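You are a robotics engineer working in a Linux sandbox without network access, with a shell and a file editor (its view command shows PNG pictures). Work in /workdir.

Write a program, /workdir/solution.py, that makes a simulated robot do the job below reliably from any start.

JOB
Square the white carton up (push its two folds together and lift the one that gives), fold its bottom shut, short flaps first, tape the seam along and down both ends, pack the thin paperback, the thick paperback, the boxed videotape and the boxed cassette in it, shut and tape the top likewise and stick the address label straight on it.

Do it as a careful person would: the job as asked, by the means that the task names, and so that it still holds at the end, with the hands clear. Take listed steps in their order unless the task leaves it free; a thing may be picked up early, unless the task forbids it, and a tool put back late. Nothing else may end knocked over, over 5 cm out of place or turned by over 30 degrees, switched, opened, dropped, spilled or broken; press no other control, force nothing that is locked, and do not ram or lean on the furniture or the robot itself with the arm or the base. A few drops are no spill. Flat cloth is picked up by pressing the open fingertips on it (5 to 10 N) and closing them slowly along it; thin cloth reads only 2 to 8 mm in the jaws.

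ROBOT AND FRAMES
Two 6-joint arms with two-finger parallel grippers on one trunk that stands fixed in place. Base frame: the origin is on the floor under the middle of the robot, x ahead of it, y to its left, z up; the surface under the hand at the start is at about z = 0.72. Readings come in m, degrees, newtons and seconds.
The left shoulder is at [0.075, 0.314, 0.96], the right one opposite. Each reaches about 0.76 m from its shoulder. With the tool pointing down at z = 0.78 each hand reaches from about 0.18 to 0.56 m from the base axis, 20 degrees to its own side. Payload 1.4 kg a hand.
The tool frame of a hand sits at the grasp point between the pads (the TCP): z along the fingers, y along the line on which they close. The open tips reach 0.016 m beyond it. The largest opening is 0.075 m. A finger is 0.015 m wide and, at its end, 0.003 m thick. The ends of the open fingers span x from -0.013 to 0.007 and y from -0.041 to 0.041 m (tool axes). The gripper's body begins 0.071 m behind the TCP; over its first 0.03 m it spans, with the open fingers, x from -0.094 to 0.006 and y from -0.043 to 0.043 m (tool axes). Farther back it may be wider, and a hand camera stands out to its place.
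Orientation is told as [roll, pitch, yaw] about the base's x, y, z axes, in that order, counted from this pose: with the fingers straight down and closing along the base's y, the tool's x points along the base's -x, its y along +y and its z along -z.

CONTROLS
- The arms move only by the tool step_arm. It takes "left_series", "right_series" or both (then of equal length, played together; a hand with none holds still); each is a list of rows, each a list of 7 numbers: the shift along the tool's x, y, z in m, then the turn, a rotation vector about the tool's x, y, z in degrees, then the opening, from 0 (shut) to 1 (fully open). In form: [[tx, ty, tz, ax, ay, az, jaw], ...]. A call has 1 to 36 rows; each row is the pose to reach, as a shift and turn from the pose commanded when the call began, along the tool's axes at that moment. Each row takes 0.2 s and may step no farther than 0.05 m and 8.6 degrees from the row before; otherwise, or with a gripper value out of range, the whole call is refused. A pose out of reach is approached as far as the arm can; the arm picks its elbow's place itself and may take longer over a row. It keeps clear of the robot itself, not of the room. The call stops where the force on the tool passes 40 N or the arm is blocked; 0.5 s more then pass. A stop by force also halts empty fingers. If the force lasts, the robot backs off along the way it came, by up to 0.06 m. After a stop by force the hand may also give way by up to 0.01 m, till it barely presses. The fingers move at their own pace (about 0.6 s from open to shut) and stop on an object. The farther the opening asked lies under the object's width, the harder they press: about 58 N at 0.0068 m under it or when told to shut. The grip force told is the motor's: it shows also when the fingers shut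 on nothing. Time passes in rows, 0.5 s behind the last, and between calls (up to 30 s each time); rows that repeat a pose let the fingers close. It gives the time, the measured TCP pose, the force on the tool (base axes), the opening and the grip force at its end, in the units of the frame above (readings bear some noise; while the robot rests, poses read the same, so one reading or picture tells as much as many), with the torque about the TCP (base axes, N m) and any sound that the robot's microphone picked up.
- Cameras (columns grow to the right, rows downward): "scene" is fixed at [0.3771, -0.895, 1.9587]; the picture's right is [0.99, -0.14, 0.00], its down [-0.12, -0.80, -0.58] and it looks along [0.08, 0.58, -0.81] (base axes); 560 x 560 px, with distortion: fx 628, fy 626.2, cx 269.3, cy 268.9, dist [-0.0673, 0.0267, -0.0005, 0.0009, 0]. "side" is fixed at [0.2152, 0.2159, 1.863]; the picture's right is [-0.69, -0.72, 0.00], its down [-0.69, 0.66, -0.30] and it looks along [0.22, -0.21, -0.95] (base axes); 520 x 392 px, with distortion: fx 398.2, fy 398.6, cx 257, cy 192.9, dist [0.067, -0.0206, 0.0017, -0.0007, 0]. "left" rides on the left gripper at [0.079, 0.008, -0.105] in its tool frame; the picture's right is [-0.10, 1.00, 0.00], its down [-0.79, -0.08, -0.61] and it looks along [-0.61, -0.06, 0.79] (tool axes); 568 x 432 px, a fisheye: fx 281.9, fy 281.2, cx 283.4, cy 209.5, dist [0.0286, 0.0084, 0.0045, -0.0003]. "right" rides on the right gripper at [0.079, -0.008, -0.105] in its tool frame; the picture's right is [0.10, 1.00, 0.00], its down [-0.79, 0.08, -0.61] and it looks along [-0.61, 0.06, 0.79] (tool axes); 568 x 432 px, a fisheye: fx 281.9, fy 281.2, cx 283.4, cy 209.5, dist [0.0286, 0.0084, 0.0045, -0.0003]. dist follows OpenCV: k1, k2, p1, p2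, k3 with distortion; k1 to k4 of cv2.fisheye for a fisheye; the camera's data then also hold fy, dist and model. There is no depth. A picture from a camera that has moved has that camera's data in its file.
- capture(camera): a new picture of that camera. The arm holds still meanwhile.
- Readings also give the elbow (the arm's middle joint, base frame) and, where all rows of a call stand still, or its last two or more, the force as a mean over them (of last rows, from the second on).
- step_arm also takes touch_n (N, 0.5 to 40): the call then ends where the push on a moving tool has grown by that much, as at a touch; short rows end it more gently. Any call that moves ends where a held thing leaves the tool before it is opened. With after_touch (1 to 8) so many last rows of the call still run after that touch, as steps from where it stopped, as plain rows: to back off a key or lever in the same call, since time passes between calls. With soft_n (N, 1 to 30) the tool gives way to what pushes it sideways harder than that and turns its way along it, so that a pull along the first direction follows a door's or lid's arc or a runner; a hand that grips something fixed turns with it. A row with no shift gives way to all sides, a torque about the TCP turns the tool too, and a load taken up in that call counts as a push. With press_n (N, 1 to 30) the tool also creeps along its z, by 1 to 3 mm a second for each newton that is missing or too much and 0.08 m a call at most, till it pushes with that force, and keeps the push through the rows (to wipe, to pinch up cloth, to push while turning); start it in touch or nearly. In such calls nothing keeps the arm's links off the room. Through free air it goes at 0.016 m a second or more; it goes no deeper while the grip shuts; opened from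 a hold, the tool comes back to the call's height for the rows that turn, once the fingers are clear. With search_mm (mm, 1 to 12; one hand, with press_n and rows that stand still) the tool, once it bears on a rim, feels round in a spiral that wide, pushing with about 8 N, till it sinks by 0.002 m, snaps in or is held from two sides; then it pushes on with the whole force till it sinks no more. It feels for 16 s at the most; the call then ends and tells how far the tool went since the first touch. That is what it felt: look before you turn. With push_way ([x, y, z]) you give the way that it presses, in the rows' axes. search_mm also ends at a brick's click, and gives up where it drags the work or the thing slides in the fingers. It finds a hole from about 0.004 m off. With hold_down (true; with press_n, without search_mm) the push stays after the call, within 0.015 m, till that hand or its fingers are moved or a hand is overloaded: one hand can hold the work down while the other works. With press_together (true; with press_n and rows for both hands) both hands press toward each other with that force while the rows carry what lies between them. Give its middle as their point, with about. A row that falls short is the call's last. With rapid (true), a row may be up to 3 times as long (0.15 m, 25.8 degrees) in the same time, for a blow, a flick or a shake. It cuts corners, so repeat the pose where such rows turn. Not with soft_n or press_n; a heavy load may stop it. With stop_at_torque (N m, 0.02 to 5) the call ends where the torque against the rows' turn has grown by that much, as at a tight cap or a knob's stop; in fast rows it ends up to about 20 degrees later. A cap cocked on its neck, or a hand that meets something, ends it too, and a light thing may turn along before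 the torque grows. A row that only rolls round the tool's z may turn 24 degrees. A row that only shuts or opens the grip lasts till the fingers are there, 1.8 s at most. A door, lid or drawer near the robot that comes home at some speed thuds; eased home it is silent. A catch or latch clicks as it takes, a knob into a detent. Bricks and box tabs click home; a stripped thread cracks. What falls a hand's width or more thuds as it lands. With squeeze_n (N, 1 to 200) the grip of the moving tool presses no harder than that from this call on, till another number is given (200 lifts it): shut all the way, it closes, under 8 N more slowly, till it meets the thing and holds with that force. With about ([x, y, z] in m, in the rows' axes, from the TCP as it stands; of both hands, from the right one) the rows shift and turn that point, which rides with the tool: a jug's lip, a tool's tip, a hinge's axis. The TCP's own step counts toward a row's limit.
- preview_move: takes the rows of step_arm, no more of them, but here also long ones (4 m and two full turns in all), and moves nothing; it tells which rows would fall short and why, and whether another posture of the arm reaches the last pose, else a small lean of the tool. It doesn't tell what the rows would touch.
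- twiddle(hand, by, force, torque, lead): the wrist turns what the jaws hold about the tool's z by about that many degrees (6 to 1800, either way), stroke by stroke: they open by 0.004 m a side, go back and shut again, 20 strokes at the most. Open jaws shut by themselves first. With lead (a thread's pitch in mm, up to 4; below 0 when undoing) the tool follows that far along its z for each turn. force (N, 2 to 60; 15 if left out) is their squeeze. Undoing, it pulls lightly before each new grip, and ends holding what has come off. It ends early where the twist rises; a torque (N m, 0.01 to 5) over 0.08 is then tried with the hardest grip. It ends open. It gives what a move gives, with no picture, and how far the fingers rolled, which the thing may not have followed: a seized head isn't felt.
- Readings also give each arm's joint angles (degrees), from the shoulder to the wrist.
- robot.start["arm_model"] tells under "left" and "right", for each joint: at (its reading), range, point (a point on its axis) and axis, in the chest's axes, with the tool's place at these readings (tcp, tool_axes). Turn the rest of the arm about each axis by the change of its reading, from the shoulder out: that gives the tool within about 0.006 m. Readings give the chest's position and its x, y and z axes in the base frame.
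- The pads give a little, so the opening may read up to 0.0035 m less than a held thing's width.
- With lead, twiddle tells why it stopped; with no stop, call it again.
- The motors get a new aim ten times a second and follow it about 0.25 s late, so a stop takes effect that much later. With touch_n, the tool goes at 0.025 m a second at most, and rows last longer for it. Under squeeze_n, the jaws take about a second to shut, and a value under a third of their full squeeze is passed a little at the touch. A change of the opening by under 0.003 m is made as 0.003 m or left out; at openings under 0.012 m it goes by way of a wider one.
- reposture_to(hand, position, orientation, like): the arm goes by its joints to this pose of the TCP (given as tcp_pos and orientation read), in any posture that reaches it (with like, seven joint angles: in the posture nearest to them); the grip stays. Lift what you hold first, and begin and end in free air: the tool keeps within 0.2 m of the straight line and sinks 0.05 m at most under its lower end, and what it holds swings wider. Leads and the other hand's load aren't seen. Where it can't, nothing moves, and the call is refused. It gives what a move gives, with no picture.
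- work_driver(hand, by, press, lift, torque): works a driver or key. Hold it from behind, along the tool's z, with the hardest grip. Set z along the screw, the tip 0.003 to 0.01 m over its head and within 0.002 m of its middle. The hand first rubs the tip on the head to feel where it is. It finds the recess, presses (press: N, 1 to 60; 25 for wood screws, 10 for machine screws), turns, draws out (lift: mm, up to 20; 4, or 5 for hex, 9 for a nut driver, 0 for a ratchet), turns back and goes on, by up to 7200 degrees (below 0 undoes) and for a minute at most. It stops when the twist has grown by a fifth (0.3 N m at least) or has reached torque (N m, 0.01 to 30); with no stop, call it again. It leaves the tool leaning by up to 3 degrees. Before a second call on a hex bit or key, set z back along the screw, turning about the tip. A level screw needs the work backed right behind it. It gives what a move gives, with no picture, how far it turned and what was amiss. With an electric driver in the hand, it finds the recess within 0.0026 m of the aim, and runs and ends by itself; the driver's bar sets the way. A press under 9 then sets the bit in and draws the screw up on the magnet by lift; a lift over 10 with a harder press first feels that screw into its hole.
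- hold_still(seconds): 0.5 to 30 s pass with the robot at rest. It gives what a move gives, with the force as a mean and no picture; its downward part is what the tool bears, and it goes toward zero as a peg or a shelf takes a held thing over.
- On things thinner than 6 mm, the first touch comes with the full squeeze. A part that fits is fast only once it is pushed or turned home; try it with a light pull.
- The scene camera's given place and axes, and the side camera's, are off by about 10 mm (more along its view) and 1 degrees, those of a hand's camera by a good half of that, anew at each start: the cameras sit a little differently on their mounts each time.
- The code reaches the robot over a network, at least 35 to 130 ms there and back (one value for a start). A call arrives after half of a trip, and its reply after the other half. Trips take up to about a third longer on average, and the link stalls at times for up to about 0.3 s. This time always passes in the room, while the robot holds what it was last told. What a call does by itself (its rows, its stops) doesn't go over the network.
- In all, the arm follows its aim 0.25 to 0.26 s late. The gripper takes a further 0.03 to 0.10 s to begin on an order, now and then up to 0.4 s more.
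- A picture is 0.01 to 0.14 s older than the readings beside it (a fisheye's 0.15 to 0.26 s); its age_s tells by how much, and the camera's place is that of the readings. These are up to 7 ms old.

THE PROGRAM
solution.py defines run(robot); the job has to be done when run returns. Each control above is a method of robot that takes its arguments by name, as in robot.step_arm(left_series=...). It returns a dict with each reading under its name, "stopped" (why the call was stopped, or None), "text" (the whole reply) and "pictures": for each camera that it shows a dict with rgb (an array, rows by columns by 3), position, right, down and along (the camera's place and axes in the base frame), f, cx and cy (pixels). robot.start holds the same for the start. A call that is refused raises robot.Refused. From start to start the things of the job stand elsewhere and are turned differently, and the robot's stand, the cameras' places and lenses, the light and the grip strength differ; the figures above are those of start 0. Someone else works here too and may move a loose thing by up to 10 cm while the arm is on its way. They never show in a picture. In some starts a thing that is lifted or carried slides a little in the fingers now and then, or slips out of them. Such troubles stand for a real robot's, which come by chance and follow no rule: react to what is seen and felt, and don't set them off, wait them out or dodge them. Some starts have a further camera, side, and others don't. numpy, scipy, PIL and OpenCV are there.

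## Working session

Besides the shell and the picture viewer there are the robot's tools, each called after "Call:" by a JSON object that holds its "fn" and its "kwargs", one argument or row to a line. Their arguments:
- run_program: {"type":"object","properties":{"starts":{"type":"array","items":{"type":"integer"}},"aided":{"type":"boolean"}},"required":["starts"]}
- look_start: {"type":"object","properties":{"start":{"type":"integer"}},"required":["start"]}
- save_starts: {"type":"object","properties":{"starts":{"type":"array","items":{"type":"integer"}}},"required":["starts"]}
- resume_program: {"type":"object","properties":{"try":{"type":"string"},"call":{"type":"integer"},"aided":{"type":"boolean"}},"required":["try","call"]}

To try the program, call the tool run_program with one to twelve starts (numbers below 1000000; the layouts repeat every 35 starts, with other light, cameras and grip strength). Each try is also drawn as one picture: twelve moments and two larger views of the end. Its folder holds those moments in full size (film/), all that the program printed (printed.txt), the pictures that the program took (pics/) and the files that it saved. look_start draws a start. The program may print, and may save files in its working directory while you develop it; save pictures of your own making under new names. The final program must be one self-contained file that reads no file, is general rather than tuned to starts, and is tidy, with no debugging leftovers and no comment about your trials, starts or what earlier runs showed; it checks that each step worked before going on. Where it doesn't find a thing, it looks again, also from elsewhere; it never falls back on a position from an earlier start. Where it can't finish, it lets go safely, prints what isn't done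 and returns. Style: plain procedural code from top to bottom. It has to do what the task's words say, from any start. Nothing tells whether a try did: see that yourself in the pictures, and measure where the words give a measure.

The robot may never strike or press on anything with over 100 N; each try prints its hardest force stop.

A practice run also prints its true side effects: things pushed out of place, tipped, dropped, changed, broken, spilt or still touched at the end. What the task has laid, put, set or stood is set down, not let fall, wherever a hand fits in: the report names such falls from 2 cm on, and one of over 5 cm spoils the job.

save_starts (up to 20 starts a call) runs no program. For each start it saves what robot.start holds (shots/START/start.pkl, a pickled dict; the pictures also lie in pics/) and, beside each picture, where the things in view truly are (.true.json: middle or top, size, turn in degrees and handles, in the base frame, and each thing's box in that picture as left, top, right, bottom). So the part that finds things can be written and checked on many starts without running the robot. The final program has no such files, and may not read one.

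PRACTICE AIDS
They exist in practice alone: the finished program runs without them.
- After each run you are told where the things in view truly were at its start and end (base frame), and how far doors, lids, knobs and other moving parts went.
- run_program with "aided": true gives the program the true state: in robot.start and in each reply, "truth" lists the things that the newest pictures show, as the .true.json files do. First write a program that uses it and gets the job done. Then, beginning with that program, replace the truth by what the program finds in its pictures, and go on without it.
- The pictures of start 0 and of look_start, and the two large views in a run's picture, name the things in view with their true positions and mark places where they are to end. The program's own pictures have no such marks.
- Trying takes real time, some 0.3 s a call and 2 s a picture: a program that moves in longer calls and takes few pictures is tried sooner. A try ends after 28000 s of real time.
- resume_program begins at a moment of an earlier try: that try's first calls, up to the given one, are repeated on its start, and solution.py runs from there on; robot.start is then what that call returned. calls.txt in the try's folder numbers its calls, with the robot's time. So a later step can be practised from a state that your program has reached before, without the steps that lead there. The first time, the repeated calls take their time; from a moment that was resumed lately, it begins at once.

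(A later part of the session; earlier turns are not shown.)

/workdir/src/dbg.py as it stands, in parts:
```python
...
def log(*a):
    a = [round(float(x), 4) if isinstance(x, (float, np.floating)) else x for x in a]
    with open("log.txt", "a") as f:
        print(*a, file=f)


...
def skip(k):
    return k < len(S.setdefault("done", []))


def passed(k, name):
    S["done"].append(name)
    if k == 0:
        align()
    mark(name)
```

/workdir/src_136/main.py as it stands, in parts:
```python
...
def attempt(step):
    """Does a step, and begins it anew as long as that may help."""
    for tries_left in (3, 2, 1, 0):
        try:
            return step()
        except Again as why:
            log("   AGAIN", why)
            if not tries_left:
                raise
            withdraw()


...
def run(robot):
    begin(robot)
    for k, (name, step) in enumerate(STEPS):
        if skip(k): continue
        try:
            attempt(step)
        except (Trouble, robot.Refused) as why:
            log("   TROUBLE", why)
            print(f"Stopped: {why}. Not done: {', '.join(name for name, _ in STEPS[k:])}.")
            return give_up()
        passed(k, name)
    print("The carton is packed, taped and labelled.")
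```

View /workdir/v/s1.png

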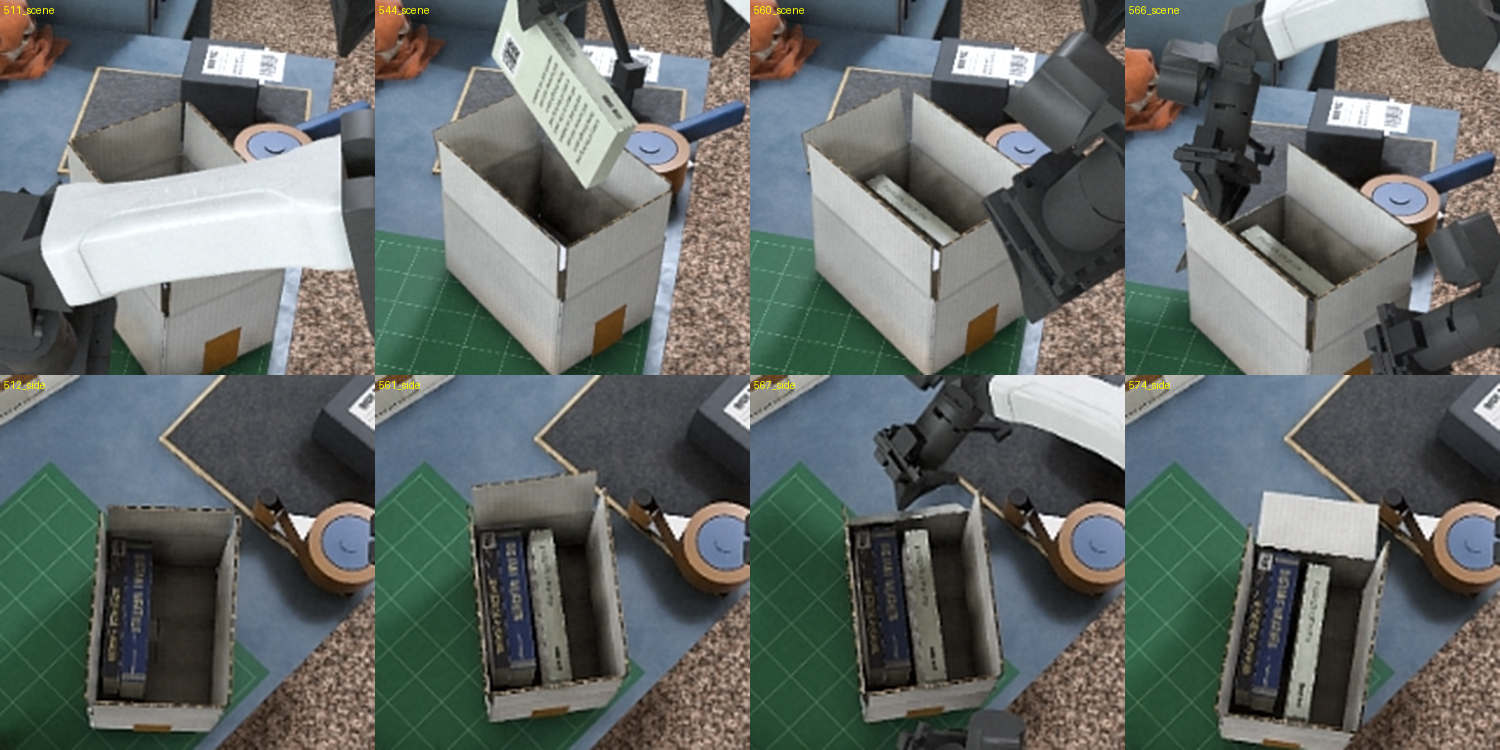

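```bash
cd /workdir && ls src_136 src_129 old/src_ctx11; cat mk.sh; cat src/dbg.py; cat sub.py; sed -n '/^STEPS/,$p' solution.py | head -5; grep -n "^# -----" solution.py
```

```text
old/src_ctx11:
ORDER
base.py
calib.py
cam.py
carton.py
dbg.py
fold.py
gun.py
label.py
move.py
pack.py
see.py
square.py
stand.py
tape.py
things.py
turn.py

src_129:

src_136:
tidy_140.txt
#!/bin/bash
# usage: [RES="run:call run:call"] mk.sh exp/file.py   (sources listed in src/ORDER)
f=$1; shift
cat $(sed 's#.*#src/&.py#' src/ORDER) src/dbg.py > solution.py
if [ -n "$RES" ]; then python3 - >> solution.py <<P
import pickle,glob,base64,zlib
out=[]
for item in "$RES".split():
    run,call=item.split(':')
    d=(glob.glob('runs/'+run) or glob.glob('runs/'+run+'_*'))[0]; best=None
    with open(d+'/states.pkl','rb') as f:
        while True:
            try: n,st=pickle.load(f)
            except EOFError: break
            if n==int(call) and not best: best=(n,st)
    assert best, item
    out.append(best)
print('_RESUME = "%s"'%base64.b64encode(zlib.compress(pickle.dumps(out))).decode())
P
fi
cat $f >> solution.py
python3 -c "import ast;ast.parse(open('solution.py').read())"


# ---------------------------------------------------------------- debugging
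import pickle as _pickle, base64 as _b64, zlib as _zlib
np.set_printoptions(precision=4, suppress=True, linewidth=200)
_shots = [0]
_RESUME = None


def log(*a):
    a = [round(float(x), 4) if isinstance(x, (float, np.floating)) else x for x in a]
    with open("log.txt", "a") as f:
        print(*a, file=f)


def show(tag, hands=HANDS):
    r = S["last"]
    out = f"[{tag}] t={r.get('time')} {(r.get('stopped') or '')[:70]}"
    for h in hands:
        m = S[h]
        out += f"\n   {h[0]} p={m['p']} err={np.round((m['p'] - m['aim'][0]) * 1000)} rerr={np.round(rotvec(m['R'] @ m['aim'][1].T))} F={m['force']} w={m['width']} q={np.round(m['q'])}"
    log(out)


def snap(*names):
    return [look(n) for n in names or S["fixed"] if n in S]


def truth():
    return S["truth"]


def tt(tag=""):
    out = f"   T {tag} t={S['last'].get('time')}:"
    parts = []
    for n, t in truth().items():
        if not t.get("fresh"):
            continue
        if n == "white carton":
            out += f" C{t['centre']} yaw {t['yaw']} tilt {t['tilt']};"
        elif "now" in t:
            w = n.split()
            parts.append(f"{w[3][0]}{w[2][0]}={t['now']:g}")
    log(out, " ".join(sorted(parts)))


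class _Proxy:
    def __init__(self, robot, n):
        self._r, self.n, self.start, self.Refused = robot, n, robot.start, robot.Refused

    def __getattr__(self, name):
        f = getattr(self._r, name)

        def call(**kw):
            _save()
            r = f(**kw)
            self.n += 1
            _seen(r)
            if r.get("stopped") and "as much as was asked" not in r["stopped"]:
                log("   !! call", self.n, name, r["stopped"][:150])
            if "sound" in r.get("text", "") or "heard" in r.get("text", ""):
                log("   ~~ call", self.n, [l for l in r["text"].split("\n") if "sound" in l or "heard" in l])
            return r
        return call


def _seen(r):
    for t in S.setdefault("truth", {}).values():
        t["fresh"] = False
    for t in r.get("truth") or []:
        S["truth"][t["name"]] = dict(t, fresh=True)


_saved = set()
def _save(force=False):
    if S["robot"].n in _saved and not force:
        return
    _saved.add(S["robot"].n)
    st = {k: v for k, v in S.items() if k not in ("robot", "cams")}
    st["last"] = {k: v for k, v in st["last"].items() if k != "pictures"}
    with open("states.pkl", "ab") as f:
        _pickle.dump((S["robot"].n, st), f)


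_play = play
def play(tracks, **options):
    _save()
    return _play(tracks, **options)


def mark(name):
    _save(True)
    log("#### mark", name, "call", S["robot"].n, "t", S["last"].get("time"))


_begin = begin
def begin(robot):
    if _RESUME:
        states = _pickle.loads(_zlib.decompress(_b64.b64decode(_RESUME)))
        key = lambda r: np.r_[r["left_joint angles"], r["right_joint angles"], r["time"]]
        n, st = min(states, key=lambda s: np.abs(key(s[1]["last"]) - key(robot.start)).sum())
        S.update(st)
        S["room"]["trunk"] = [box((-0.035, 0, 0.665), (0.41, 0.92, 0.41))]
        for h in HANDS:
            S[h] = {**dict(load=[], weight=None, unsure=False), **S[h]}
        S["robot"] = _Proxy(robot, n)
        note(robot.start if "left_joint angles" in robot.start else S["last"])
    else:
        _begin(_Proxy(robot, 0))
    _seen(robot.start)
    return S["robot"]


_look = look
def look(h):
    cam = _look(h)
    ok, jpg = cv2.imencode(".png", cam["rgb"])
    _pickle.dump(dict(cam=dict(cam, rgb=jpg), truth=S.get("truth"), n=S["robot"].n, state={k: v for k, v in S.items() if k not in ('robot', 'last', 'truth', 'cams')}), open(f"look_{S['robot'].n:04d}_{h}.pkl", "wb"))
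    return cam


def align():
    """the rigid 2-D map from the true frame to mine"""
    T = truth()
    if "address label" not in T:
        return
    a = [T["address label"]["centre"], T["blue tape gun"]["handles"][0], (vec(*T["thin paperback"]["centre"]) + T["boxed cassette"]["centre"]) / 2]
    a, b = np.array(a)[:, :2], np.array([S["label"][0], S["gun"][0], S["rack"][0]])[:, :2]
    R = square((b - b.mean(0)).T @ (a - a.mean(0)))
    S["frame"] = (R, b.mean(0) - R @ a.mean(0))


def mine(p):
    R, t = S.get("frame", (np.eye(2), 0))
    return np.r_[R @ np.array(p[:2]) + t, p[2]]


def check(tag, hands=()):
    """the standing carton's estimate against the truth"""
    c, T = S["carton"], truth()
    out = f"   [{tag}] t={S['last'].get('time')} n={S['robot'].n} at {np.round(c['at'] * 1000)} az {heading(c['R'][:, 0]):.1f} sh {c['shear']:.0f} fl {np.round(c['flaps'][0])} seen {c.get('seen', 0):.2f}"
    t = T.get("white carton")
    if t and t["fresh"]:
        R, _ = S.get("frame", (np.eye(2), 0))
        w = mine(t["centre"]); k = 1 if (w - c["at"]) @ c["R"][:, 1] > 0 else 3
        mid, _, o = wall(c, k)
        out += f" | err {np.round(1000 * (mid + o * CARD / 2 - w) @ c['R'])} {wrapped(heading(c['R'][:, 0]) - t['yaw'] - heading(R[:, 0]), 180):.1f} tilt {t['tilt']}"
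    end = "top" if not S["racked"] else "bottom"
    out += " | " + " ".join(f"{n.split()[2][0]}{t['now']:.0f}" for n, t in sorted(T.items()) if t["fresh"] and (end + " flap" in n or "left wall" in n))
    log(out)
    for h in hands:
        top = c["at"] + HIGH / 2 * c["R"][:, 2]
        log("       ", h[0], "tip", np.round(1000 * (finger_now(h) - top) @ c["R"]), "err", np.round(1000 * (S[h]["p"] - S[h]["aim"][0]) @ c["R"]),
            "rerr", np.round(rotvec(S[h]["R"] @ S[h]["aim"][1].T) @ c["R"]), "F", np.round(S[h]["force"] @ c["R"]), "w", S[h]["width"])


def true_grip():
    """the hand's pose in the gun's frame, from the truth"""
    g, r = truth()["blue tape gun"], S["right"]
    h = mine(g["handles"][0]); u = unit(mine(g["centre"]) - h)
    y = r["R"][:, 1] * np.sign(S["grip"][1][1, 1]); y = unit(y - u * (y @ u))
    Rg = np.column_stack([u, y, np.cross(u, y)]) @ rot(EZ, -math.degrees(math.atan2(0.018, 0.0925)))
    return Rg.T @ (r["p"] - h), Rg.T @ r["R"]


def tg(tag):
    g = truth().get("blue tape gun")
    if not g or not g["fresh"]:
        return log("   G", tag, "unseen", "w", S["right"]["width"])
    G, mineG = true_grip(), S["grip"]
    log("   G", tag, "n", S["robot"].n, "handle", np.round(1000 * mine(g["handles"][0])), g["yaw"], g["tilt"], "w", S["right"]["width"], "grip", np.round(1000 * mineG[0]), "true", np.round(1000 * G[0]),
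        "rot", np.round(rotvec(G[1] @ mineG[1].T), 1), "err", np.round(1000 * (S["right"]["p"] - S["right"]["aim"][0])), "q", np.round(S["right"]["q"]))


def report(step):
    if S["robot"].start.get("truth") or truth():
        snap("side" if "side" in S else "scene")
    g = S["grip"]; a = roller_now(); R = S["carton"]["R"]
    if "blue tape gun" in truth():
        S["grip"] = true_grip()
    b = roller_now(); X = (S["right"]["R"] @ S["grip"][1].T)[:, 0]; S["grip"] = g
    t = truth().get("white carton"); err = ""
    if t and t["fresh"]:
        c = S["carton"]; w = mine(t["centre"]); mid, _, o = wall(c, 1 if (w - c["at"]) @ R[:, 1] > 0 else 3)
        err = np.round(1000 * (w - mid - o * CARD / 2) @ R), t["yaw"]
    log("   R", S["robot"].n, np.round(vec(*step) * (1000, 1000, 1, 1, 1)), "is", np.round(1000 * a), np.round(1000 * b), "beta", round(heading((-X[2], -X @ R[:, 0]))), "trim", np.round(S["trim"] * 1000), "carton", *err)


def ti(tag, names=ITEMS, rel=False):
    """the items' true places"""
    out = f"   I {tag} n={S['robot'].n}:"
    for n in names:
        t = truth().get(n)
        if t and t["fresh"]:
            p = mine(t["centre"])
            if rel:
                out += f" {n.split()[rel - 1][:5]} {np.round(1000 * (p - rim_at(0, 0, -HIGH + CARD)) @ S['carton']['R'])} y{wrapped(t['yaw'] - heading(S['carton']['R'][:, 0]), 180):.0f} t{t['tilt']}"
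            else:
                out += f" {np.round(1000 * p)} y{t['yaw']} t{t['tilt']}"
    log(out)


def tl(rel=0):
    t = truth().get("address label")
    if not t or not t["fresh"]:
        return log("   A unseen")
    p = mine(t["centre"]); c = S["carton"]
    log("   A", S["robot"].n, np.round(1000 * ((p - rim_at(0, 0, CARD)) @ c["R"] if rel else p)), "yaw", wrapped(t["yaw"] + 90 - rel * heading(c["R"][:, 0]), 180), "tilt", t["tilt"], t["size"], t.get("foot_top_z"), {k: v for k, v in t.items() if k not in "name centre size yaw tilt foot_top_z fresh".split()})


def skip(k):
    return k < len(S.setdefault("done", []))


def passed(k, name):
    S["done"].append(name)
    if k == 0:
        align()
    mark(name)
def sub(f,a,b,n=1):
    f='/workdir/'+(f if '/' in f else 'src/'+f+'.py')
    s=open(f).read(); assert s.count(a)>=1,(f,a); assert n==0 or s.count(a)==1,(f,a,s.count(a)); open(f,'w').write(s.replace(a,b))
def between_(f,a,b,new):
    f='/workdir/'+(f if '/' in f else 'src/'+f+'.py')
    s=open(f).read(); i=s.index(a); j=s.index(b,i+1) if b else len(s); open(f,'w').write(s[:i]+new+s[j:])
STEPS = [("find the things", find_things), ("square the carton up", square_up), ("stand the carton bottom up", stand_up),
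         *shut_and_tape("bottom", 0.024), ("lay the carton down", lay_down), ("stand the carton on its bottom", stand_up),
         *[(f"pack the {name}", pack_next) for name in ITEMS], *shut_and_tape("top", 0.012),
         ("put the tape gun back", return_gun), ("stick the label on", stick_label)]

83:# ---------------------------------------------------------------- arm model
166:# ---------------------------------------------------------------- room for a hand
217:# ---------------------------------------------------------------- moving
485:# ---------------------------------------------------------------- cameras
560:# ---------------------------------------------------------------- calibration
655:# ---------------------------------------------------------------- finding flat shapes
751:# ---------------------------------------------------------------- the carton
880:# ---------------------------------------------------------------- the things on the table
1025:# ---------------------------------------------------------------- squaring the carton up
1284:# ---------------------------------------------------------------- keeping track of the carton
1345:# ---------------------------------------------------------------- standing the carton up
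1410:# ---------------------------------------------------------------- folding an end shut
1597:# ---------------------------------------------------------------- handling the tape gun
1768:# ---------------------------------------------------------------- taping
1934:# ---------------------------------------------------------------- turning the carton between both hands
2002:# ---------------------------------------------------------------- taking items from the rack
2148:# ---------------------------------------------------------------- packing
2241:# ---------------------------------------------------------------- the label
2326:# ---------------------------------------------------------------- the job
```

```bash
cd /workdir && cat src/move.py; sed -n '/^def stick_label/,$p' solution.py | tail -110
```

```text
# ---------------------------------------------------------------- moving

def note(r):
    """Keeps a reply, and where the hands truly are."""
    S["last"], S["heard"] = r, S.get("heard", "") + r["text"].partition("heard:")[2]
    for h in HANDS:
        m = S[h]
        m["read"] = np.array(r[h + "_joint angles"])[JOINTS]
        m["width"], m["force"] = r[h + "_width"], np.array(r[h + "_wrist_force"])
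        m["lag"] = m.get("sent", m["read"]) - m["read"]
        place(h)
    return r


def place(h):
    m = S[h]
    m["q"] = m["read"] + m["offset"] + droop(h, m["read"]) - FLEX / SOFT * m["lag"]
    m["p"], m["R"] = forward(h, m["q"])[:2]


def stay(h):
    """Follows the robot when it makes the pose that it has reached its command."""
    m = S[h]
    m["sent"] = m["read"]
    m["aim"] = forward(h, m["read"] + m["offset"] + droop(h, m["read"]))[:2]


def renew(h):
    """Makes the pose that a hand has reached its command, so that the command is known again."""
    r = S["last"]
    try:
        r = S["robot"].reposture_to(hand=h, position=r[h + "_tcp_pos"], orientation=r[h + "_orientation"], like=r[h + "_joint angles"])
    except S["robot"].Refused:
        return
    stay(h)
    note(r)
    S[h]["unsure"] = False


def begin(robot):
    S["robot"] = robot
    S["room"] = {"table": [box((0.6, 0, TABLE - 0.05), (0.75, 2, 0.1))], "trunk": [box((-0.035, 0, 0.665), (0.41, 0.92, 0.41))]}
    S["fixed"] = [name for name in robot.start["pictures"] if name not in HANDS]
    S.update({name: {} for name in S["fixed"]})
    load_arms(robot.start)
    note(robot.start)
    for h in HANDS:
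        stay(h)
        S[h].update(jaw=min(1.0, S[h]["width"] / 0.075), load=[], weight=None, unsure=False)


def blend(a, b, t):
    return a[0] + t * (b[0] - a[0]), a[1] @ Rotation.from_rotvec(t * Rotation.from_matrix(a[1].T @ b[1]).as_rotvec()).as_matrix()


def within_reach(h, p, R, margin=4.0):
    """The axes R, rolled and pitched as little as needed for the arm to reach p."""
    q, room = solve(h, p, R)
    if room >= margin:
        return R
    low, high = S[h]["range"][5] + S[h]["offset"][5]
    q[5] = np.clip(q[5], low + margin, high - margin)
    R = forward(h, q)[1]
    pitches = np.arange(-70, 71)
    across = unit(np.cross(EZ, p - S[h]["shoulder"]))
    choices = Rotation.from_rotvec(np.radians(pitches)[:, None] * across).as_matrix() @ R
    return choices[np.argmax(np.minimum(solve(h, p, choices)[1], margin) - 0.1 * np.abs(pitches))]


def play(tracks, **options):
    """Runs rows of true (position, axes, jaw) for one or both hands."""
    for k in range(0, len(next(iter(tracks.values()))), 36):
        series, before = {}, {h: dict(S[h]) for h in tracks}
        for h, track in tracks.items():
            m = S[h]
            p0, R0 = forward(h, m["sent"])[:2]
            series[h + "_series"] = []
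            for p, R, m["jaw"] in track[k:k + 36]:
                q = solve(h, p, R)[0]
                m["sent"], m["aim"] = q - m["offset"] - droop(h, q), (p, R)
                if m["weight"]:
                    m["sent"] = m["sent"] + give(h, q, m["weight"][0] * EZ, p + R @ m["weight"][1])
                p, R = forward(h, m["sent"])[:2]
                series[h + "_series"].append(np.r_[R0.T @ (p - p0), rotvec(R0.T @ R), m["jaw"]].tolist())
        try:
            r = S["robot"].step_arm(**series, **options)
        except S["robot"].Refused:
            for h in tracks:
                S[h].update(before[h])
            raise Again("a pose is beyond an arm")
        if not r["stopped"] and "out of reach" in r["text"]:
            r["stopped"] = "out of reach"
        for h in (HANDS if "passed its limit" in r["stopped"] else tracks) if r["stopped"] else ():
            S[h]["read"] = np.array(r[h + "_joint angles"])[JOINTS]
            stay(h)
        note(r)
        for h in HANDS:
            S[h]["unsure"] |= bool(r["stopped"]) and "passed its limit" not in r["stopped"]
            if S[h]["load"] and (S[h]["width"] < 0.008 or f"({h} hand): the held thing left" in (r["stopped"] or "")):
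                S[h].update(load=[], weight=None)
                raise Dropped(f"the {h} hand lost what it held")
        if r["stopped"]:
            done = k + int(re.search(r"row (\d+)|$", r["stopped"])[1] or 36)
            if "left the tool" in r["stopped"] and done < len(track):
                return go(**{h: track[done:] for h, track in tracks.items()}, **options)
            break
    return r


def rows(ways, step, turn):
    """Cuts lists of way points, one list for each hand, into rows that are short enough."""
    now = {h: (*S[h]["aim"], S[h]["jaw"]) for h in ways}
    tracks = {h: [] for h in ways}
    for k in range(max(len(w) for w in ways.values())):
        to = {}
        for h, w in ways.items():
            given = (tuple(w[k]) + (None, None))[:3] if k < len(w) else (None, None, None)
            to[h] = tuple(old if new is None else new for old, new in zip(now[h], given))
        n = max(max(1, math.ceil(np.linalg.norm(to[h][0] - now[h][0]) / step - 1e-6),
                    math.ceil(np.linalg.norm(rotvec(now[h][1].T @ to[h][1])) / turn - 1e-6)) for h in ways)
        for h in ways:
            tracks[h] += [(*blend(now[h], to[h], (i + 1) / n), to[h][2]) for i in range(n)]
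        now = to
    return tracks


def go(left=None, right=None, step=0.03, turn=7.0, rest=0, **options):
    """Moves through lists of way points (position, axes, jaw); None keeps a part as it is."""
    ways = {h: w if isinstance(w, list) else [w] for h, w in (("left", left), ("right", right)) if w is not None}
    tracks = {h: [(p, within_reach(h, p, R), jaw) for p, R, jaw in track] for h, track in rows(ways, step, turn).items()}
    return play({h: track + track[-1:] * rest for h, track in rows(tracks, 0.047, 8.1).items()}, **options)


def other(h):
    return HANDS[1 - HANDS.index(h)]


def obstacles(*without):
    return [b for name, boxes in S["room"].items() if name not in without for b in boxes]


def route(h, goal, margin=0.025):
    """Way points to a pose along straight lines of the joints, with a detour where something is in the way."""
    widest = max(S[h]["jaw"], goal[2])
    fellow = arm_balls(other(h), *S[other(h)]["aim"], S[other(h)]["jaw"])[::2]

    def clearance(q, jaw):
        balls = arm_balls(h, *forward(h, q)[:2], jaw, q)
        return vec(*[gap(balls, boxes) for boxes in S["room"].values()], between(balls[::2], fellow) - 0.02)

    def joints(p, R, up=0.0, back=0.0):
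        p = p + up * EZ + back * unit((S[h]["shoulder"] - p) * vec(1, 1, 0))
        low, high = S[h]["range"].T + S[h]["offset"]
        return np.clip(solve(h, p, within_reach(h, p, R, 8))[0], low + 5, high - 5)

    a, b = S[h]["aim"], (goal[0], within_reach(h, *goal[:2]))
    qa, qb = solve(h, *a)[0], solve(h, *b)[0]
    ca, cb = clearance(qa, widest), clearance(qb, goal[2])
    detours = [[]]
    for up, back in ((0.04, 0), (0.08, 0), (0.08, 0.06), (0.13, 0.03), (0.13, 0.1), (0.2, 0.06), (0.2, 0.14), (0.27, 0.1)):
        ua, ub = joints(*a, up, back * 0.5), joints(*b, up, back * 0.5)
        detours += [[ub], [ua], [ua, ub], [ua, joints(*blend(a, b, 0.5), up * 1.3, back), ub]]
    best = (-1.0, None)
    for via in detours:
        stops = [qa] + via + [qb]
        path = np.vstack([np.linspace(p, q, 2 + int(np.abs(q - p).max() / 5))[1:] for p, q in zip(stops, stops[1:])])
        worst = 0.0
        for i in np.random.default_rng(0).permutation(len(path)):
            need = np.minimum(ca + 0.0006 * np.abs(path[i] - qa).max(), cb + 0.0006 * np.abs(path[i] - qb).max())
            worst = min(worst, *(clearance(path[i], widest if i < 4 else goal[2]) - np.minimum(need, margin)))
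            if worst < best[0]:
                break
        if worst > best[0]:
            best = (worst, path)
        if worst > -0.002:
            break
    return [forward(h, q)[:2] + (goal[2],) for q in best[1][:-1]] + [b + (goal[2],)]


def travel(h, goal, **options):
    """Takes a hand to a pose through free air."""
    if "passed its limit" in (go(**{h: route(h, goal)}, step=0.045, turn=8.0, **options)["stopped"] or ""):
        raise Again(f"the {h} arm met something on its way")


def finger(p, R, jaw, side=0):
    """The way point that puts the outer corner of one finger's end (side 1 or -1), or the point between both, at p."""
    return np.asarray(p) - R @ vec(0.001, side * (jaw * 0.0375 + 0.0023), 0.016), R, jaw


def finger_now(h, side=0):
    return S[h]["p"] + S[h]["R"] @ vec(0.001, side * (S[h]["width"] / 2 + 0.0023), 0.016)


def moved(way, shift, jaw=None):
    return way[0] + shift, way[1], way[2] if jaw is None else jaw


def ease(h, ways, *without):
    """How well a hand can take way points: the least of its room in the joints (3 mm a degree) and its gap to things."""
    least, boxes = 1.0, obstacles(*without)
    for p, R, jaw in ways:
        q, room = solve(h, p, R)
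        if room < 0:
            return room / 1000
        least = min(least, room / 300, gap(arm_balls(h, p, R, jaw, q), boxes))
    return least


def leaning(h, way, force, at=None):
    """The way point to command so that the hand stays at `way` while it pushes with `force` at the point `at`."""
    p, R = way[:2]
    q = solve(h, p, within_reach(h, p, R))[0]
    p0, R0 = forward(h, q)[:2]
    p1, R1 = forward(h, q + give(h, q, force, p + R @ FINGER_END if at is None else at))[:2]
    return (p + p1 - p0, R1 @ R0.T @ R) + tuple(way[2:])


def settle(most=0.025, times=2, **ways):
    """Commands beyond way points by what the soft arms lack, till the fingertips are there; after overshooting, by less."""
    lacked, gain = dict.fromkeys(ways, np.zeros(3)), dict.fromkeys(ways, 0.9)
    for _ in range(times):
        moves = {}
        for h, (p, R, jaw) in ways.items():
            lack = p + R @ FINGER_END - S[h]["p"] - S[h]["R"] @ FINGER_END
            gain[h] *= 0.5 if lack @ lacked[h] < -0.4 * lacked[h] @ lacked[h] else 1
            beyond, lacked[h] = S[h]["aim"][0] + gain[h] * lack - p, lack
            if np.linalg.norm(lack) > 0.0025:
                moves[h] = (p + beyond * min(1.0, most / np.linalg.norm(beyond)), S[h]["aim"][1], jaw)
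        if not moves or S["last"]["stopped"]:
            return
        go(**moves, step=0.003)


def reach_to(h, way, times=3, step=0.015):
    """Goes to a way point from near by, commanding beyond it by what the hand lacks."""
    m = S[h]
    lack = m["aim"][0] - m["p"] + (m["aim"][1] - m["R"]) @ FINGER_END
    go(**{h: moved(way, lack * vec(0.8, 0.8, 0))}, step=step, rest=1)
    settle(times=times, **{h: way})


def let_go(h, jaw, *shifts):
    """Opens a hand where it is, and draws it away."""
    S[h].update(load=[], weight=None)
    p, R = S[h]["aim"]
    go(**{h: [(p, R)] + [(p, R, jaw)] * 3 + [(p + shift,) for shift in shifts]}, step=0.02)


def withdraw():
    """Lets the hands go slack and lifts them off whatever they touch."""
    for h in HANDS:
        go(**{h: (S[h]["p"], S[h]["R"])}, step=0.02)
        if not S[h]["load"]:
            let_go(h, min(1.0, S[h]["width"] / 0.075 + 0.25), 0.03 * (EZ - S[h]["R"][:, 2]))


def search(merit, starts, spread, tries=120):
    """The numbers near one of the starts that have the most merit, and that merit."""
    dice = np.random.default_rng(1)
    best = sorted(((merit(vec(*x)), vec(*x)) for x in starts), key=lambda b: -b[0])[:3]
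    for k in range(tries):
        i = k % len(best) if k < 0.6 * tries else int(np.argmax([b[0] for b in best]))
        x = best[i][1] + dice.normal(size=len(spread)) * spread * (1.1 - k / tries) * (dice.random(len(spread)) < 0.7)
        best[i] = max(best[i], (merit(x), x), key=lambda b: b[0])
    return max(best, key=lambda b: b[0])[::-1]
def stick_label():
    """The right hand lays the label on the carton and then holds that still; the left hand smooths the label down."""
    bring(FACING, 0.04, 10)
    take_label()

    def held(d, z, jaw=0.0):
        return label_pinch(rim_at(d, LANE, CARD + z), S["carton"]["R"][:, 0], 30, jaw)
    for _ in range(3):
        travel("right", held(-0.025, 0.11), rest=1)
        if watch("left"):
            break
    for d, z in ((-0.025, 0.085), (-0.025, 0.05), (-0.035, 0.025), (-0.044, 0.006)):
        reach_to("right", held(d, z), 1)
    travel("left", rub(0.03, LANE, 0, 0.03))
    go(left=[rub(0.03, LANE), rub(0.03, LANE, 5)], step=0.01, rest=2)
    go(right=[held(-0.044, 0.011, 0.17)] * 3 + [held(-0.09, 0.014, 0.17)] + [held(-0.09, 0.014)] * 3 + [leaning("right", held(-0.09, 0.002), -10 * EZ)], step=0.008)
    go(left=[rub(0.03, LANE), rub(0.03, LANE, 0, 0.025)])
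    for jaw in (0, 0.65):
        go(left=[rub(-0.052, LANE, 0, 0.025, jaw)], rest=1)
        go(left=[rub(-0.052, LANE, 0, 0, jaw), rub(-0.052, LANE, 4, 0, jaw), rub(0.07, LANE, 4, 0, jaw), rub(0.07, LANE, 0, 0.025, jaw)], step=0.01)
    go(right=[held(-0.09, 0.004), held(-0.11, 0.04)], step=0.012)
    locate()
    showing = brown(S["cams"], np.array([rim_at(d, 0, CARD) for d in np.linspace(-0.035, 0.035, 8)]), EZ)
    if showing:
        raise Trouble("the label doesn't lie on the carton")


# ---------------------------------------------------------------- the job

def shut_and_tape(end, depth):
    return [(f"crease the near {end} flap", crease_near_flap), (f"fold the short {end} flaps", lambda: fold_three_flaps(depth)),
            (f"fold the long {end} flaps", crease_last_flap), (f"tape the {end}", tape_seam)]


STEPS = [("find the things", find_things), ("square the carton up", square_up), ("stand the carton bottom up", stand_up),
         *shut_and_tape("bottom", 0.024), ("lay the carton down", lay_down), ("stand the carton on its bottom", stand_up),
         *[(f"pack the {name}", pack_next) for name in ITEMS], *shut_and_tape("top", 0.012),
         ("put the tape gun back", return_gun), ("stick the label on", stick_label)]


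def attempt(step):
    """Does a step, and begins it anew as long as that may help."""
    for tries_left in (3, 2, 1, 0):
        try:
            return step()
        except Again:
            if not tries_left:
                raise
            withdraw()


def give_up():
    """Sets down what the hands hold, and takes them clear."""
    for step in (withdraw, return_item, lambda: "gun's place" in S and return_gun(), lambda: aside(*HANDS)):
        try:
            step()
        except (Trouble, S["robot"].Refused) as why:
            print(f"While letting go: {why}.")


def run(robot):
    begin(robot)
    for k, (name, step) in enumerate(STEPS):
        try:
            attempt(step)
        except (Trouble, robot.Refused) as why:
            print(f"Stopped: {why}. Not done: {', '.join(name for name, _ in STEPS[k:])}.")
            return give_up()
    print("The carton is packed, taped and labelled.")
```

```bash
cd /workdir && python3 - <<'EOF'
s=open('tidy_140.py').read()
t="\n\n"+s[s.index("# ---------------------------------------------------------------- the job"):]
t=t.replace("""        try:
            attempt(step)
""","""        if skip(k):
            continue
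        try:
            attempt(step)
            passed(k, name)
""").replace("""        except Again:
            if not""","""        except Again as why:
            log("   AGAIN", why)
            if not""")
open('src/main.py','w').write(t)
EOF
./mk.sh src/main.py && cat src/see.py | head -5; grep -n "def put_carton" -A12 tidy_140.py; grep -n "^ITEMS" -A8 tidy_140.py; sed -n '/room for a hand/,/- moving/p' tidy_140.py
```

```text
# ---------------------------------------------------------------- finding flat shapes

def paint(cam, kind):
914:def put_carton(c):
915-    S["carton"], S["room"]["carton"] = c, panels(c)
916-
917-
918-def table_limits(cams):
919-    """Notes the table's near edge, and walls off what stands behind the bare table."""
920-    xs, ys = np.arange(0.15, 0.95, 0.01), np.arange(-0.4, 0.41, 0.05)
921-    points = xs[:, None, None] * EX + ys[:, None] * EY + TABLE * EZ
922-    votes = np.zeros(points.shape[:2], np.float32)
923-    for cam in cams:
924-        if cam["name"] in HANDS:
925-            red, seen = sample(cam, cv2.blur(paint(cam, "red"), (3, 3)), project(cam, points))
926-            votes += seen & (red - S[cam["name"]]["cast"] @ vec(1, -1, 0) < -0.13)
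715:ITEMS = {"thin paperback": dict(size=(0.176, 0.02, 0.108), slot=-0.084, paint=("pale", -1.0), weight=2.0, depth=0.022, lane=(-0.02, -0.03, 0.008, -0.002, 0)),
716-         "thick paperback": dict(size=(0.178, 0.03, 0.11), slot=-0.028, paint=("blue", 1.0), weight=3.0, depth=0.022, lane=(0.012, -0.03, 0.008, -0.002, 0)),
717-         "boxed videotape": dict(size=(0.19, 0.027, 0.105), slot=0.031, paint=("pale", 0.7), weight=2.5, depth=0.022, lane=(0.018, -0.008, 0.008, -0.002, 0)),
718-         "boxed cassette": dict(size=(0.109, 0.017, 0.07), slot=0.084, paint=("red", 1.0), weight=0.8, depth=0.015, lane=(0.04, 0.051, 0.045, 0.012, 12))}
719-RACK_FLOOR = 0.728
720-
721-
722-def spine(name, y=0.0):
723-    item = ITEMS[name]
# ---------------------------------------------------------------- room for a hand

def line(a, b, n, radius):
    t = np.arange(n)[:, None] / (n - 1)
    return np.append(a, radius) * (1 - t) + np.append(b, radius) * t


@functools.lru_cache(None)
def hand_balls(jaw):
    """Balls (x, y, z, radius) in the tool frame that outline the fingers and the palm."""
    w, parts = jaw * 0.0375, []
    for s in (-1, 1):
        for x0, x1, x2 in ((0.007, 0.007, 0.005), (0.001, -0.013, -0.035), (-0.005, -0.033, -0.075)):
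            parts += [line((x0, s * (w + 0.0023), 0.016), (x1, s * (w + 0.009), -0.014), 4, 0),
                      line((x1, s * (w + 0.009), -0.014), (x2, s * (w + 0.028), -0.06), 5, 0),
                      line((x0, s * w, 0.016), (x2, s * w, -0.06), 5, 0)]
    return np.vstack(parts + [line((-0.088, y, -0.08), (-0.008, y, -0.08), 5, 0.016) for y in (-0.03, 0, 0.03)])


WRIST = np.vstack([line((-0.044, 0, -0.11), (-0.044, 0, -0.19), 4, 0.032), line((0, 0, -0.124), (0.07, 0, -0.122), 6, 0.007),
                   [(0.086, 0, -0.118, 0.022)]])


def arm_balls(h, p, R, jaw, q=None):
    """Balls in the base frame that outline the hand, what it holds, and last the wrist and the arm."""
    balls = np.vstack([hand_balls(round(jaw, 1))] + S[h]["load"] + [WRIST])
    _, _, points, dirs = forward(h, solve(h, p, R)[0] if q is None else q)
    wrist, up = p + R @ vec(-0.044, 0, -0.166), dirs[4] * S[h]["rest"][3][4, 2]
    return np.vstack([np.c_[p + balls[:, :3] @ R.T, balls[:, 3]], line(wrist + 0.05 * up, wrist + 0.08 * up, 2, 0.045),
                      line(points[3], wrist + 0.06 * up, 3, 0.04), line(points[2], points[3], 7, 0.042),
                      line(points[1], points[2], 7, 0.042)])


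def box(centre, size, R=np.eye(3)):
    return np.asarray(centre, float), np.asarray(size, float) / 2, R


def gap(balls, boxes):
    """The least distance from balls to boxes; below 0 where they overlap."""
    if not boxes:
        return 1.0
    centre, half, R = (np.array(part) for part in zip(*boxes))
    q = np.abs((balls[:, :3] - centre[:, None]) @ R) - half[:, None]
    return (np.sqrt((np.maximum(q, 0) ** 2).sum(2)) + np.minimum(q.max(2), 0) - balls[:, 3]).min()


def between(a, b):
    """The least distance between two sets of balls."""
    return (np.linalg.norm(a[:, None, :3] - b[None, :, :3], axis=2) - a[:, None, 3] - b[None, :, 3]).min()


# ---------------------------------------------------------------- moving
```

Call:
{"fn": "run_program", "kwargs": {
  "starts": [224],
  "aided": true
}}

```text
start 224: the program ran to its end; ended at 1208 s after 827 calls; force stops 0; side effects: none; picture: runs/142_start224/film.png
truly, at the start (base frame, m): white carton middle [0.487, 0.041, 0.722], turned -80.0 degrees; thin paperback middle [0.624, 0.331, 0.782], turned -178.0 degrees; white carton inside top [0.43, 0.032, 0.798], turned -80.0 degrees; thick paperback middle [0.568, 0.329, 0.783], turned -178.0 degrees; boxed videotape middle [0.509, 0.327, 0.78], turned -178.0 degrees; boxed cassette middle [0.456, 0.325, 0.763], turned -178.0 degrees; address label middle [0.44, -0.452, 0.803], turned -87.0 degrees; white carton back bottom flap middle [0.412, -0.123, 0.731], turned to 0.0 degrees (shut 90.0, open 0.0); white carton front bottom flap middle [0.387, 0.025, 0.722], turned to 0.0 degrees (shut 90.0, open 0.0); white carton left bottom flap middle [0.385, 0.06, 0.728], turned to 0.0 degrees (shut 90.0, open 0.0); white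 carton back wall middle [0.511, -0.106, 0.731], turned to 178.0 degrees (shut 90.0, open 0.0); white carton left wall middle [0.481, 0.076, 0.728], turned to 2.0 degrees (shut 90.0, open 0.0); blue tape gun middle [0.497, -0.307, 0.757], turned 5.0 degrees; order rack middle [0.54, 0.328, 0.735], turned -178.0 degrees; white carton back top flap middle [0.611, -0.09, 0.731], turned to 0.0 degrees (shut 90.0, open 0.0); white carton front top flap middle [0.587, 0.058, 0.722], turned to 0.0 degrees (shut 90.0, open 0.0)
truly, at the end (base frame, m): white carton middle [0.521, -0.029, 0.785], turned -96.0 degrees; address label middle [0.424, -0.018, 0.85], turned -7.0 degrees; white carton right top flap middle [0.436, -0.094, 0.844], turned to 89.9 degrees (shut 90.0, open 0.0); white carton left top flap middle [0.453, 0.053, 0.844], turned to 89.9 degrees (shut 90.0, open 0.0); white carton back top flap middle [0.406, -0.017, 0.848], turned to 90.2 degrees (shut 90.0, open 0.0); white carton right wall middle [0.432, -0.132, 0.785], turned to 89.7 degrees (shut 90.0, open 0.0); white carton left wall middle [0.457, 0.091, 0.785], turned to 89.7 degrees (shut 90.0, open 0.0); white carton front top flap middle [0.483, -0.024, 0.848], turned to 90.1 degrees (shut 90.0, open 0.0); white carton back wall middle [0.368, -0.012, 0.785], turned to 90.3 degrees (shut 90.0, open 0.0); blue tape gun middle [0.494, -0.31, 0.757], turned 4.0 degrees; order rack middle [0.54, 0.329, 0.735], turned -177.0 degrees; label feeder middle [0.466, -0.451, 0.765], turned -87.0 degrees; taping board middle [0.502, -0.381, 0.724], turned -87.0 degrees
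truly, parts that move: white carton back bottom flap turns from 90 (shut) to 0 (open) degrees: 0 at the start, -29.4 to 90.3 on the way, 89.9 at the end; white carton front bottom flap turns from 90 (shut) to 0 (open) degrees: 0 at the start, -4.5 to 90.3 on the way, 89.9 at the end; white carton left bottom flap turns from 90 (shut) to 0 (open) degrees: 0 at the start, -1.5 to 105.4 on the way, 89.7 at the end; white carton back wall turns from 90 (shut) to 0 (open) degrees: 178 at the start, 45 to 178 on the way, 90.3 at the end; white carton left wall turns from 90 (shut) to 0 (open) degrees: 2 at the start, 2 to 135.1 on the way, 89.7 at the end; white carton back top flap turns from 90 (shut) to 0 (open) degrees: 0 at the start, -0.1 to 90.3 on the way, 90.2 at the end; white carton front top flap turns from 90 (shut) to 0 (open) degrees: 0 at the start, -14.7 to 90.3 on the way, 90.1 at the end; white carton right bottom flap turns from 90 (shut) to 0 (open) degrees: -0 at the start, -0 to 116.9 on the way, 89.7 at the end
The carton is packed, taped and labelled.
```

```bash
cd /workdir; cp tidy_140.py solution.py; awk '/mark stand the carton on its bottom/,/mark crease the near top/' runs/142_start224/log.txt | grep -v "above\|down \[" | cut -c1-190
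```

```text
#### mark stand the carton on its bottom call 378 t 595.4
   find rack [0.528 0.329] 92.8 0.76
   gripped boxed videotape 0.0267 [ 1. -1. -0.] [-0. -1. -0.]
   drag [-0. -7.  0.] [-1. -0. -1.] [-3.5 -0.1 -0. ] -0.7059 0.0267
   drag [ 1. -4. -0.] [-1.  0. -1.] [-2.6 -0.  -0. ] -1.4756 0.0267
   drag [ 1. -5.  0.] [-1.  0. -0.] [-1.6  0.  -0. ] -1.5429 0.0267
   drag [ 0.  1. -1.] [-0. -0.  0.] [-1.8  0.1  0. ] -1.3287 0.0267
   find rack [0.492 0.324] 87.8 0.64
   I moved n=399: [575. 325. 782.] y178.0 t90 [519. 327. 783.] y178.0 t90 [458. 327. 780.] y178.0 t90 [406. 329. 763.] y178.0 t90
(array([0.492 , 0.3241, 0.72  ]), 87.75) (array([0.488 , 0.3271, 0.72  ]), 87.75)
   bring 0 1.0
   gripped thin paperback 0.0196 [-1.  2.  3.] [ 0. -0.  0.]
   in hand 0.807
   in hand 0.5303
   slid 0.5291 [-0.  0. -0.] [0. 0. 0.]
   [over] t=651.4 n=423 at [450. -31. 786.] az 132.6 sh 90 fl [3. 4. 4. 2.] seen 0.85 | err [-2. -1. -0.] 0.2 tilt 90 | b90 l90 r90
   I over n=423: thin [ -6. -16. 282.] y4 t90
      held [ -3. -19. 282.] 8
#### mark over call 423 t 651.4
   L 424 want [ -5. -20. 279.] err [2. 1. 1.] [0.2 0.3 0.9] F [ 9.  2. -6.] w 0.0196
   L 425 want [ -7. -20. 221.] err [ 2. -1.  2.] [ 0.1 -0.8 -0.1] F [-5. -1.  1.] w 0.0196
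   L 426 want [ -8. -20. 178.] err [ 4.  1. -2.] [ 0.3 -0.4 -0.2] F [ 3. -1. -1.] w 0.0196
   L 427 want [ -9. -20. 146.] err [ 1. -0.  0.] [ 0.3 -0.  -0.2] F [ 3. -0. -1.] w 0.0196
   L 428 want [ -9. -20. 114.] err [ 0.  2. -2.] [ 0.3 -0.1 -0.5] F [ 6.  0. -2.] w 0.0196
   L 429 want [ -9. -20.  62.] err [-3. -0.  4.] [-0.   0.3 -0.1] F [-1. -0.  0.] w 0.0196
   L 430 want [ -9. -30.  60.] err [-1. -1.  1.] [-0.3  0.   0.4] F [ 3.  1. -1.] w 0.0196
   L 431 want [ -9. -30.  52.] err [-3.  1.  4.] [-0.4  0.5  0.3] F [-3. -1.  6.] w 0.0196
   I off n=435: thin [-15. -31.  55.] y-9 t90
#### mark pack the thin paperback call 435 t 669.0
   bring 0 1.0
   gripped thick paperback 0.0298 [-1. -1.  1.] [-0. -1. -0.]
   in hand 0.7427
   in hand 0.3939
   slid 0.3918 [ 0. -0.  0.] [0. 0. 0.]
   [over] t=691.5 n=457 at [450. -31. 785.] az 132.9 sh 90 fl [3. 4. 4. 2.] seen 0.88 | err [-1. -1. -1.] 0.5 tilt 90 | b90 l90
   I over n=457: thick [  1.  18. 291.] y-3 t89
      held [  0.  13. 290.] 14
#### mark over call 457 t 691.5
   L 458 want [ -4.  12. 291.] err [ 7.  2. -7.] [ 0.4 -1.4 -0.8] F [-11.  -1.   2.] w 0.0298
   L 459 want [ -6.  12. 229.] err [1. 0. 6.] [ 0.2  0.4 -0.2] F [-1. -0.  0.] w 0.0298
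   L 460 want [ -7.  12. 184.] err [ 2. -0.  2.] [0.  0.1 0.2] F [ 0. -1. -0.] w 0.0298
   L 461 want [ -8.  12. 149.] err [-1.  3.  0.] [ 0.  -0.1  0.1] F [ 3.  0. -2.] w 0.0298
   L 462 want [ -8.  12. 115.] err [ 1. -1. -2.] [ 0.3 -0.2  0.3] F [11.  1. -4.] w 0.0298
   L 463 want [-8. 12. 63.] err [-5. -1.  5.] [0.2 0.7 0.2] F [-0.  0.  0.] w 0.0298
   L 464 want [ -8. -30.  61.] err [-4.  0.  1.] [-0.1  0.9  0.6] F [ 8.  2. -3.] w 0.0298
   L 465 want [ -8. -30.  53.] err [-1.  0.  4.] [-0.1  0.3  0.6] F [8. 2. 0.] w 0.0298
   I off n=469: thin [-17. -59.  57.] y-17 t90 thick [ -8. -28.  57.] y-29 t90
#### mark pack the thick paperback call 469 t 710.8
   find rack [0.488 0.325] 88.2 0.53
   along boxed videotape [ 2. -2.  0.] 0.8376
   gripped boxed videotape 0.0267 [-1. -2.  1.] [ 0. -0. -0.]
   drag [-2. 18. -7.] [4. 1. 1.] [ 1.4 -0.  -0. ] 0.8887 0.0267
   drag [-2. 12. -7.] [3. 0. 2.] [-1. -0.  0.] 2.1419 0.0267
   drag [-1. -0. -6.] [ 0.  0. -1.] [-0.9 -0.   0. ] 1.6595 0.0267
   drag [-1. -7. -5.] [-1.  0.  0.] [ 0.4  0.  -0. ] 1.8455 0.0267
   drag [-1. -5. -5.] [-1.  0. -1.] [ 1.4  0.1 -0. ] 1.2571 0.0267
   drag [-2. -6. -5.] [-1.  0. -1.] [ 2.5  0.1 -0. ] 0.5702 0.0267
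   drag [-1. -1. -5.] [-0.  0. -0.] [ 2.7  0.1 -0. ] 0.254 0.0267
   find rack [0.527 0.327] 93.2 0.54
   I moved n=493: [505.  -3. 781.] y-64.0 t90 [476. -17. 782.] y-76.0 t90 [495. 329. 780.] y3.0 t90 [442. 324. 763.] y3.0 t90
(array([0.527, 0.327, 0.72 ]), 93.25) (array([0.528, 0.329, 0.72 ]), 92.75)
   bring 0 1.0
   along boxed videotape [ 2. -2.  0.] 0.9304
   gripped boxed videotape 0.0267 [-1. -1. -2.] [-0. -0. -0.]
   in hand 0.7688
   in hand 0.2283
   slid 0.3985 [-5. -0. -2.] [-0.  2. -0.]
   [over] t=765.1 n=515 at [452. -30. 785.] az 132.5 sh 90 fl [3. 3. 3. 2.] seen 0.86 | err [-2. -2. -2.] 0.1 tilt 90 | b90 l90
   I over n=515: boxed [  3.  22. 291.] y-0 t90
      held [  5.  20. 290.] 14
#### mark over call 515 t 765.1
   L 516 want [ -1.  18. 290.] err [ 5.  2. -0.] [-0.1 -0.2 -0.8] F [ 6.  1. -5.] w 0.0267
   L 517 want [ -1.  18. 227.] err [-0.  0.  5.] [ 0.4 -0.2 -0.3] F [-1. -0.  1.] w 0.0267
   L 518 want [ -2.  18. 182.] err [-0.  1.  1.] [ 0.  0. -0.] F [-1.  0. -1.] w 0.0267
   L 519 want [ -2.  18. 147.] err [-0. -1. -0.] [0.2 0.1 0.3] F [-0. -0. -0.] w 0.0267
   L 520 want [ -2.  18. 112.] err [-0.  1.  1.] [0.  0.  0.2] F [ 8.  1. -3.] w 0.0267
   L 521 want [-2. 18. 60.] err [ 1. -0.  2.] [ 0.1 -0.1  0.3] F [-0.  1. -0.] w 0.0267
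   L 522 want [-2. -8. 58.] err [-3.  8.  1.] [1.4 0.5 0.3] F [11.  4.  1.] w 0.0267
   L 523 want [-2. -8. 50.] err [-6.  8.  6.] [ 1.5  1.1 -0. ] F [12.  5.  6.] w 0.0267
   I off n=527: thin [-17. -61.  57.] y-12 t90 thick [ -8. -35.  57.] y-24 t90 boxed [-10.  -1.  55.] y-26 t90
#### mark pack the boxed videotape call 527 t 784.4
   bring 0 1.0
   gripped boxed cassette 0.0162 [ 0.  1. -1.] [-0. -1. -0.]
   in hand 0.4954
   slid 0.5775 [-10.   2. -13.] [-0. -4.  0.]
   in hand 0.535
   slid 0.5232 [-0.  0. -0.] [0. 0. 0.]
   [over] t=809.2 n=549 at [457. -29. 784.] az 132.9 sh 90 fl [2. 1. 2. 1.] seen 0.88 | err [-3. -2. -2.] -0.5 tilt 90 | b90 l90 r90
   I over n=549: boxed [-16.  46. 259.] y-43 t77
      held [-19.  42. 259.] 13
#### mark over call 549 t 809.2
   L 550 want [-21.  40. 263.] err [ 2.  1. -4.] [ 0.2 -1.   0.1] F [-9. -1.  2.] w 0.0162
   L 551 want [-31.  40. 204.] err [2. 0. 6.] [0.3 0.3 0.3] F [-0. -1.  1.] w 0.0162
   L 552 want [-38.  40. 161.] err [-4.  1.  1.] [ 0.1  0.8 -0.2] F [10.  1. -2.] w 0.0162
   L 553 want [-43.  40. 129.] err [-3.  2.  3.] [ 0.1  0.8 -0.1] F [10.  0. -1.] w 0.0162
   L 554 want [-43.  40.  96.] err [ 3.  0. -0.] [ 0.1 -0.1 -0.1] F [ 8.  2. -1.] w 0.0162
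   L 555 want [-43.  40.  81.] err [ 5.  1. -1.] [ 0.2 -1.2 -0.1] F [11.  2. -1.] w 0.0162
   L 556 want [-43.  51.  48.] err [-5. -2.  8.] [-0.2  0.7 -0.5] F [ 3. -0.  5.] w 0.0162
   L 557 want [-43.  51.  48.] err [-2.  1. -0.] [ 0.3  0.4 -0.1] F [7. 1. 1.] w 0.0162
   I off n=561: thin [-15. -57.  57.] y-10 t90 thick [ -6. -30.  58.] y-21 t90 boxed [-7.  4. 55.] y-21 t90 boxed [-44.  60.  36.] y-2 t90
#### mark pack the boxed cassette call 561 t 826.7
   bring 0 1.0
   flap 0 0.0027
#### mark crease the near top flap call 576 t 846.9
```

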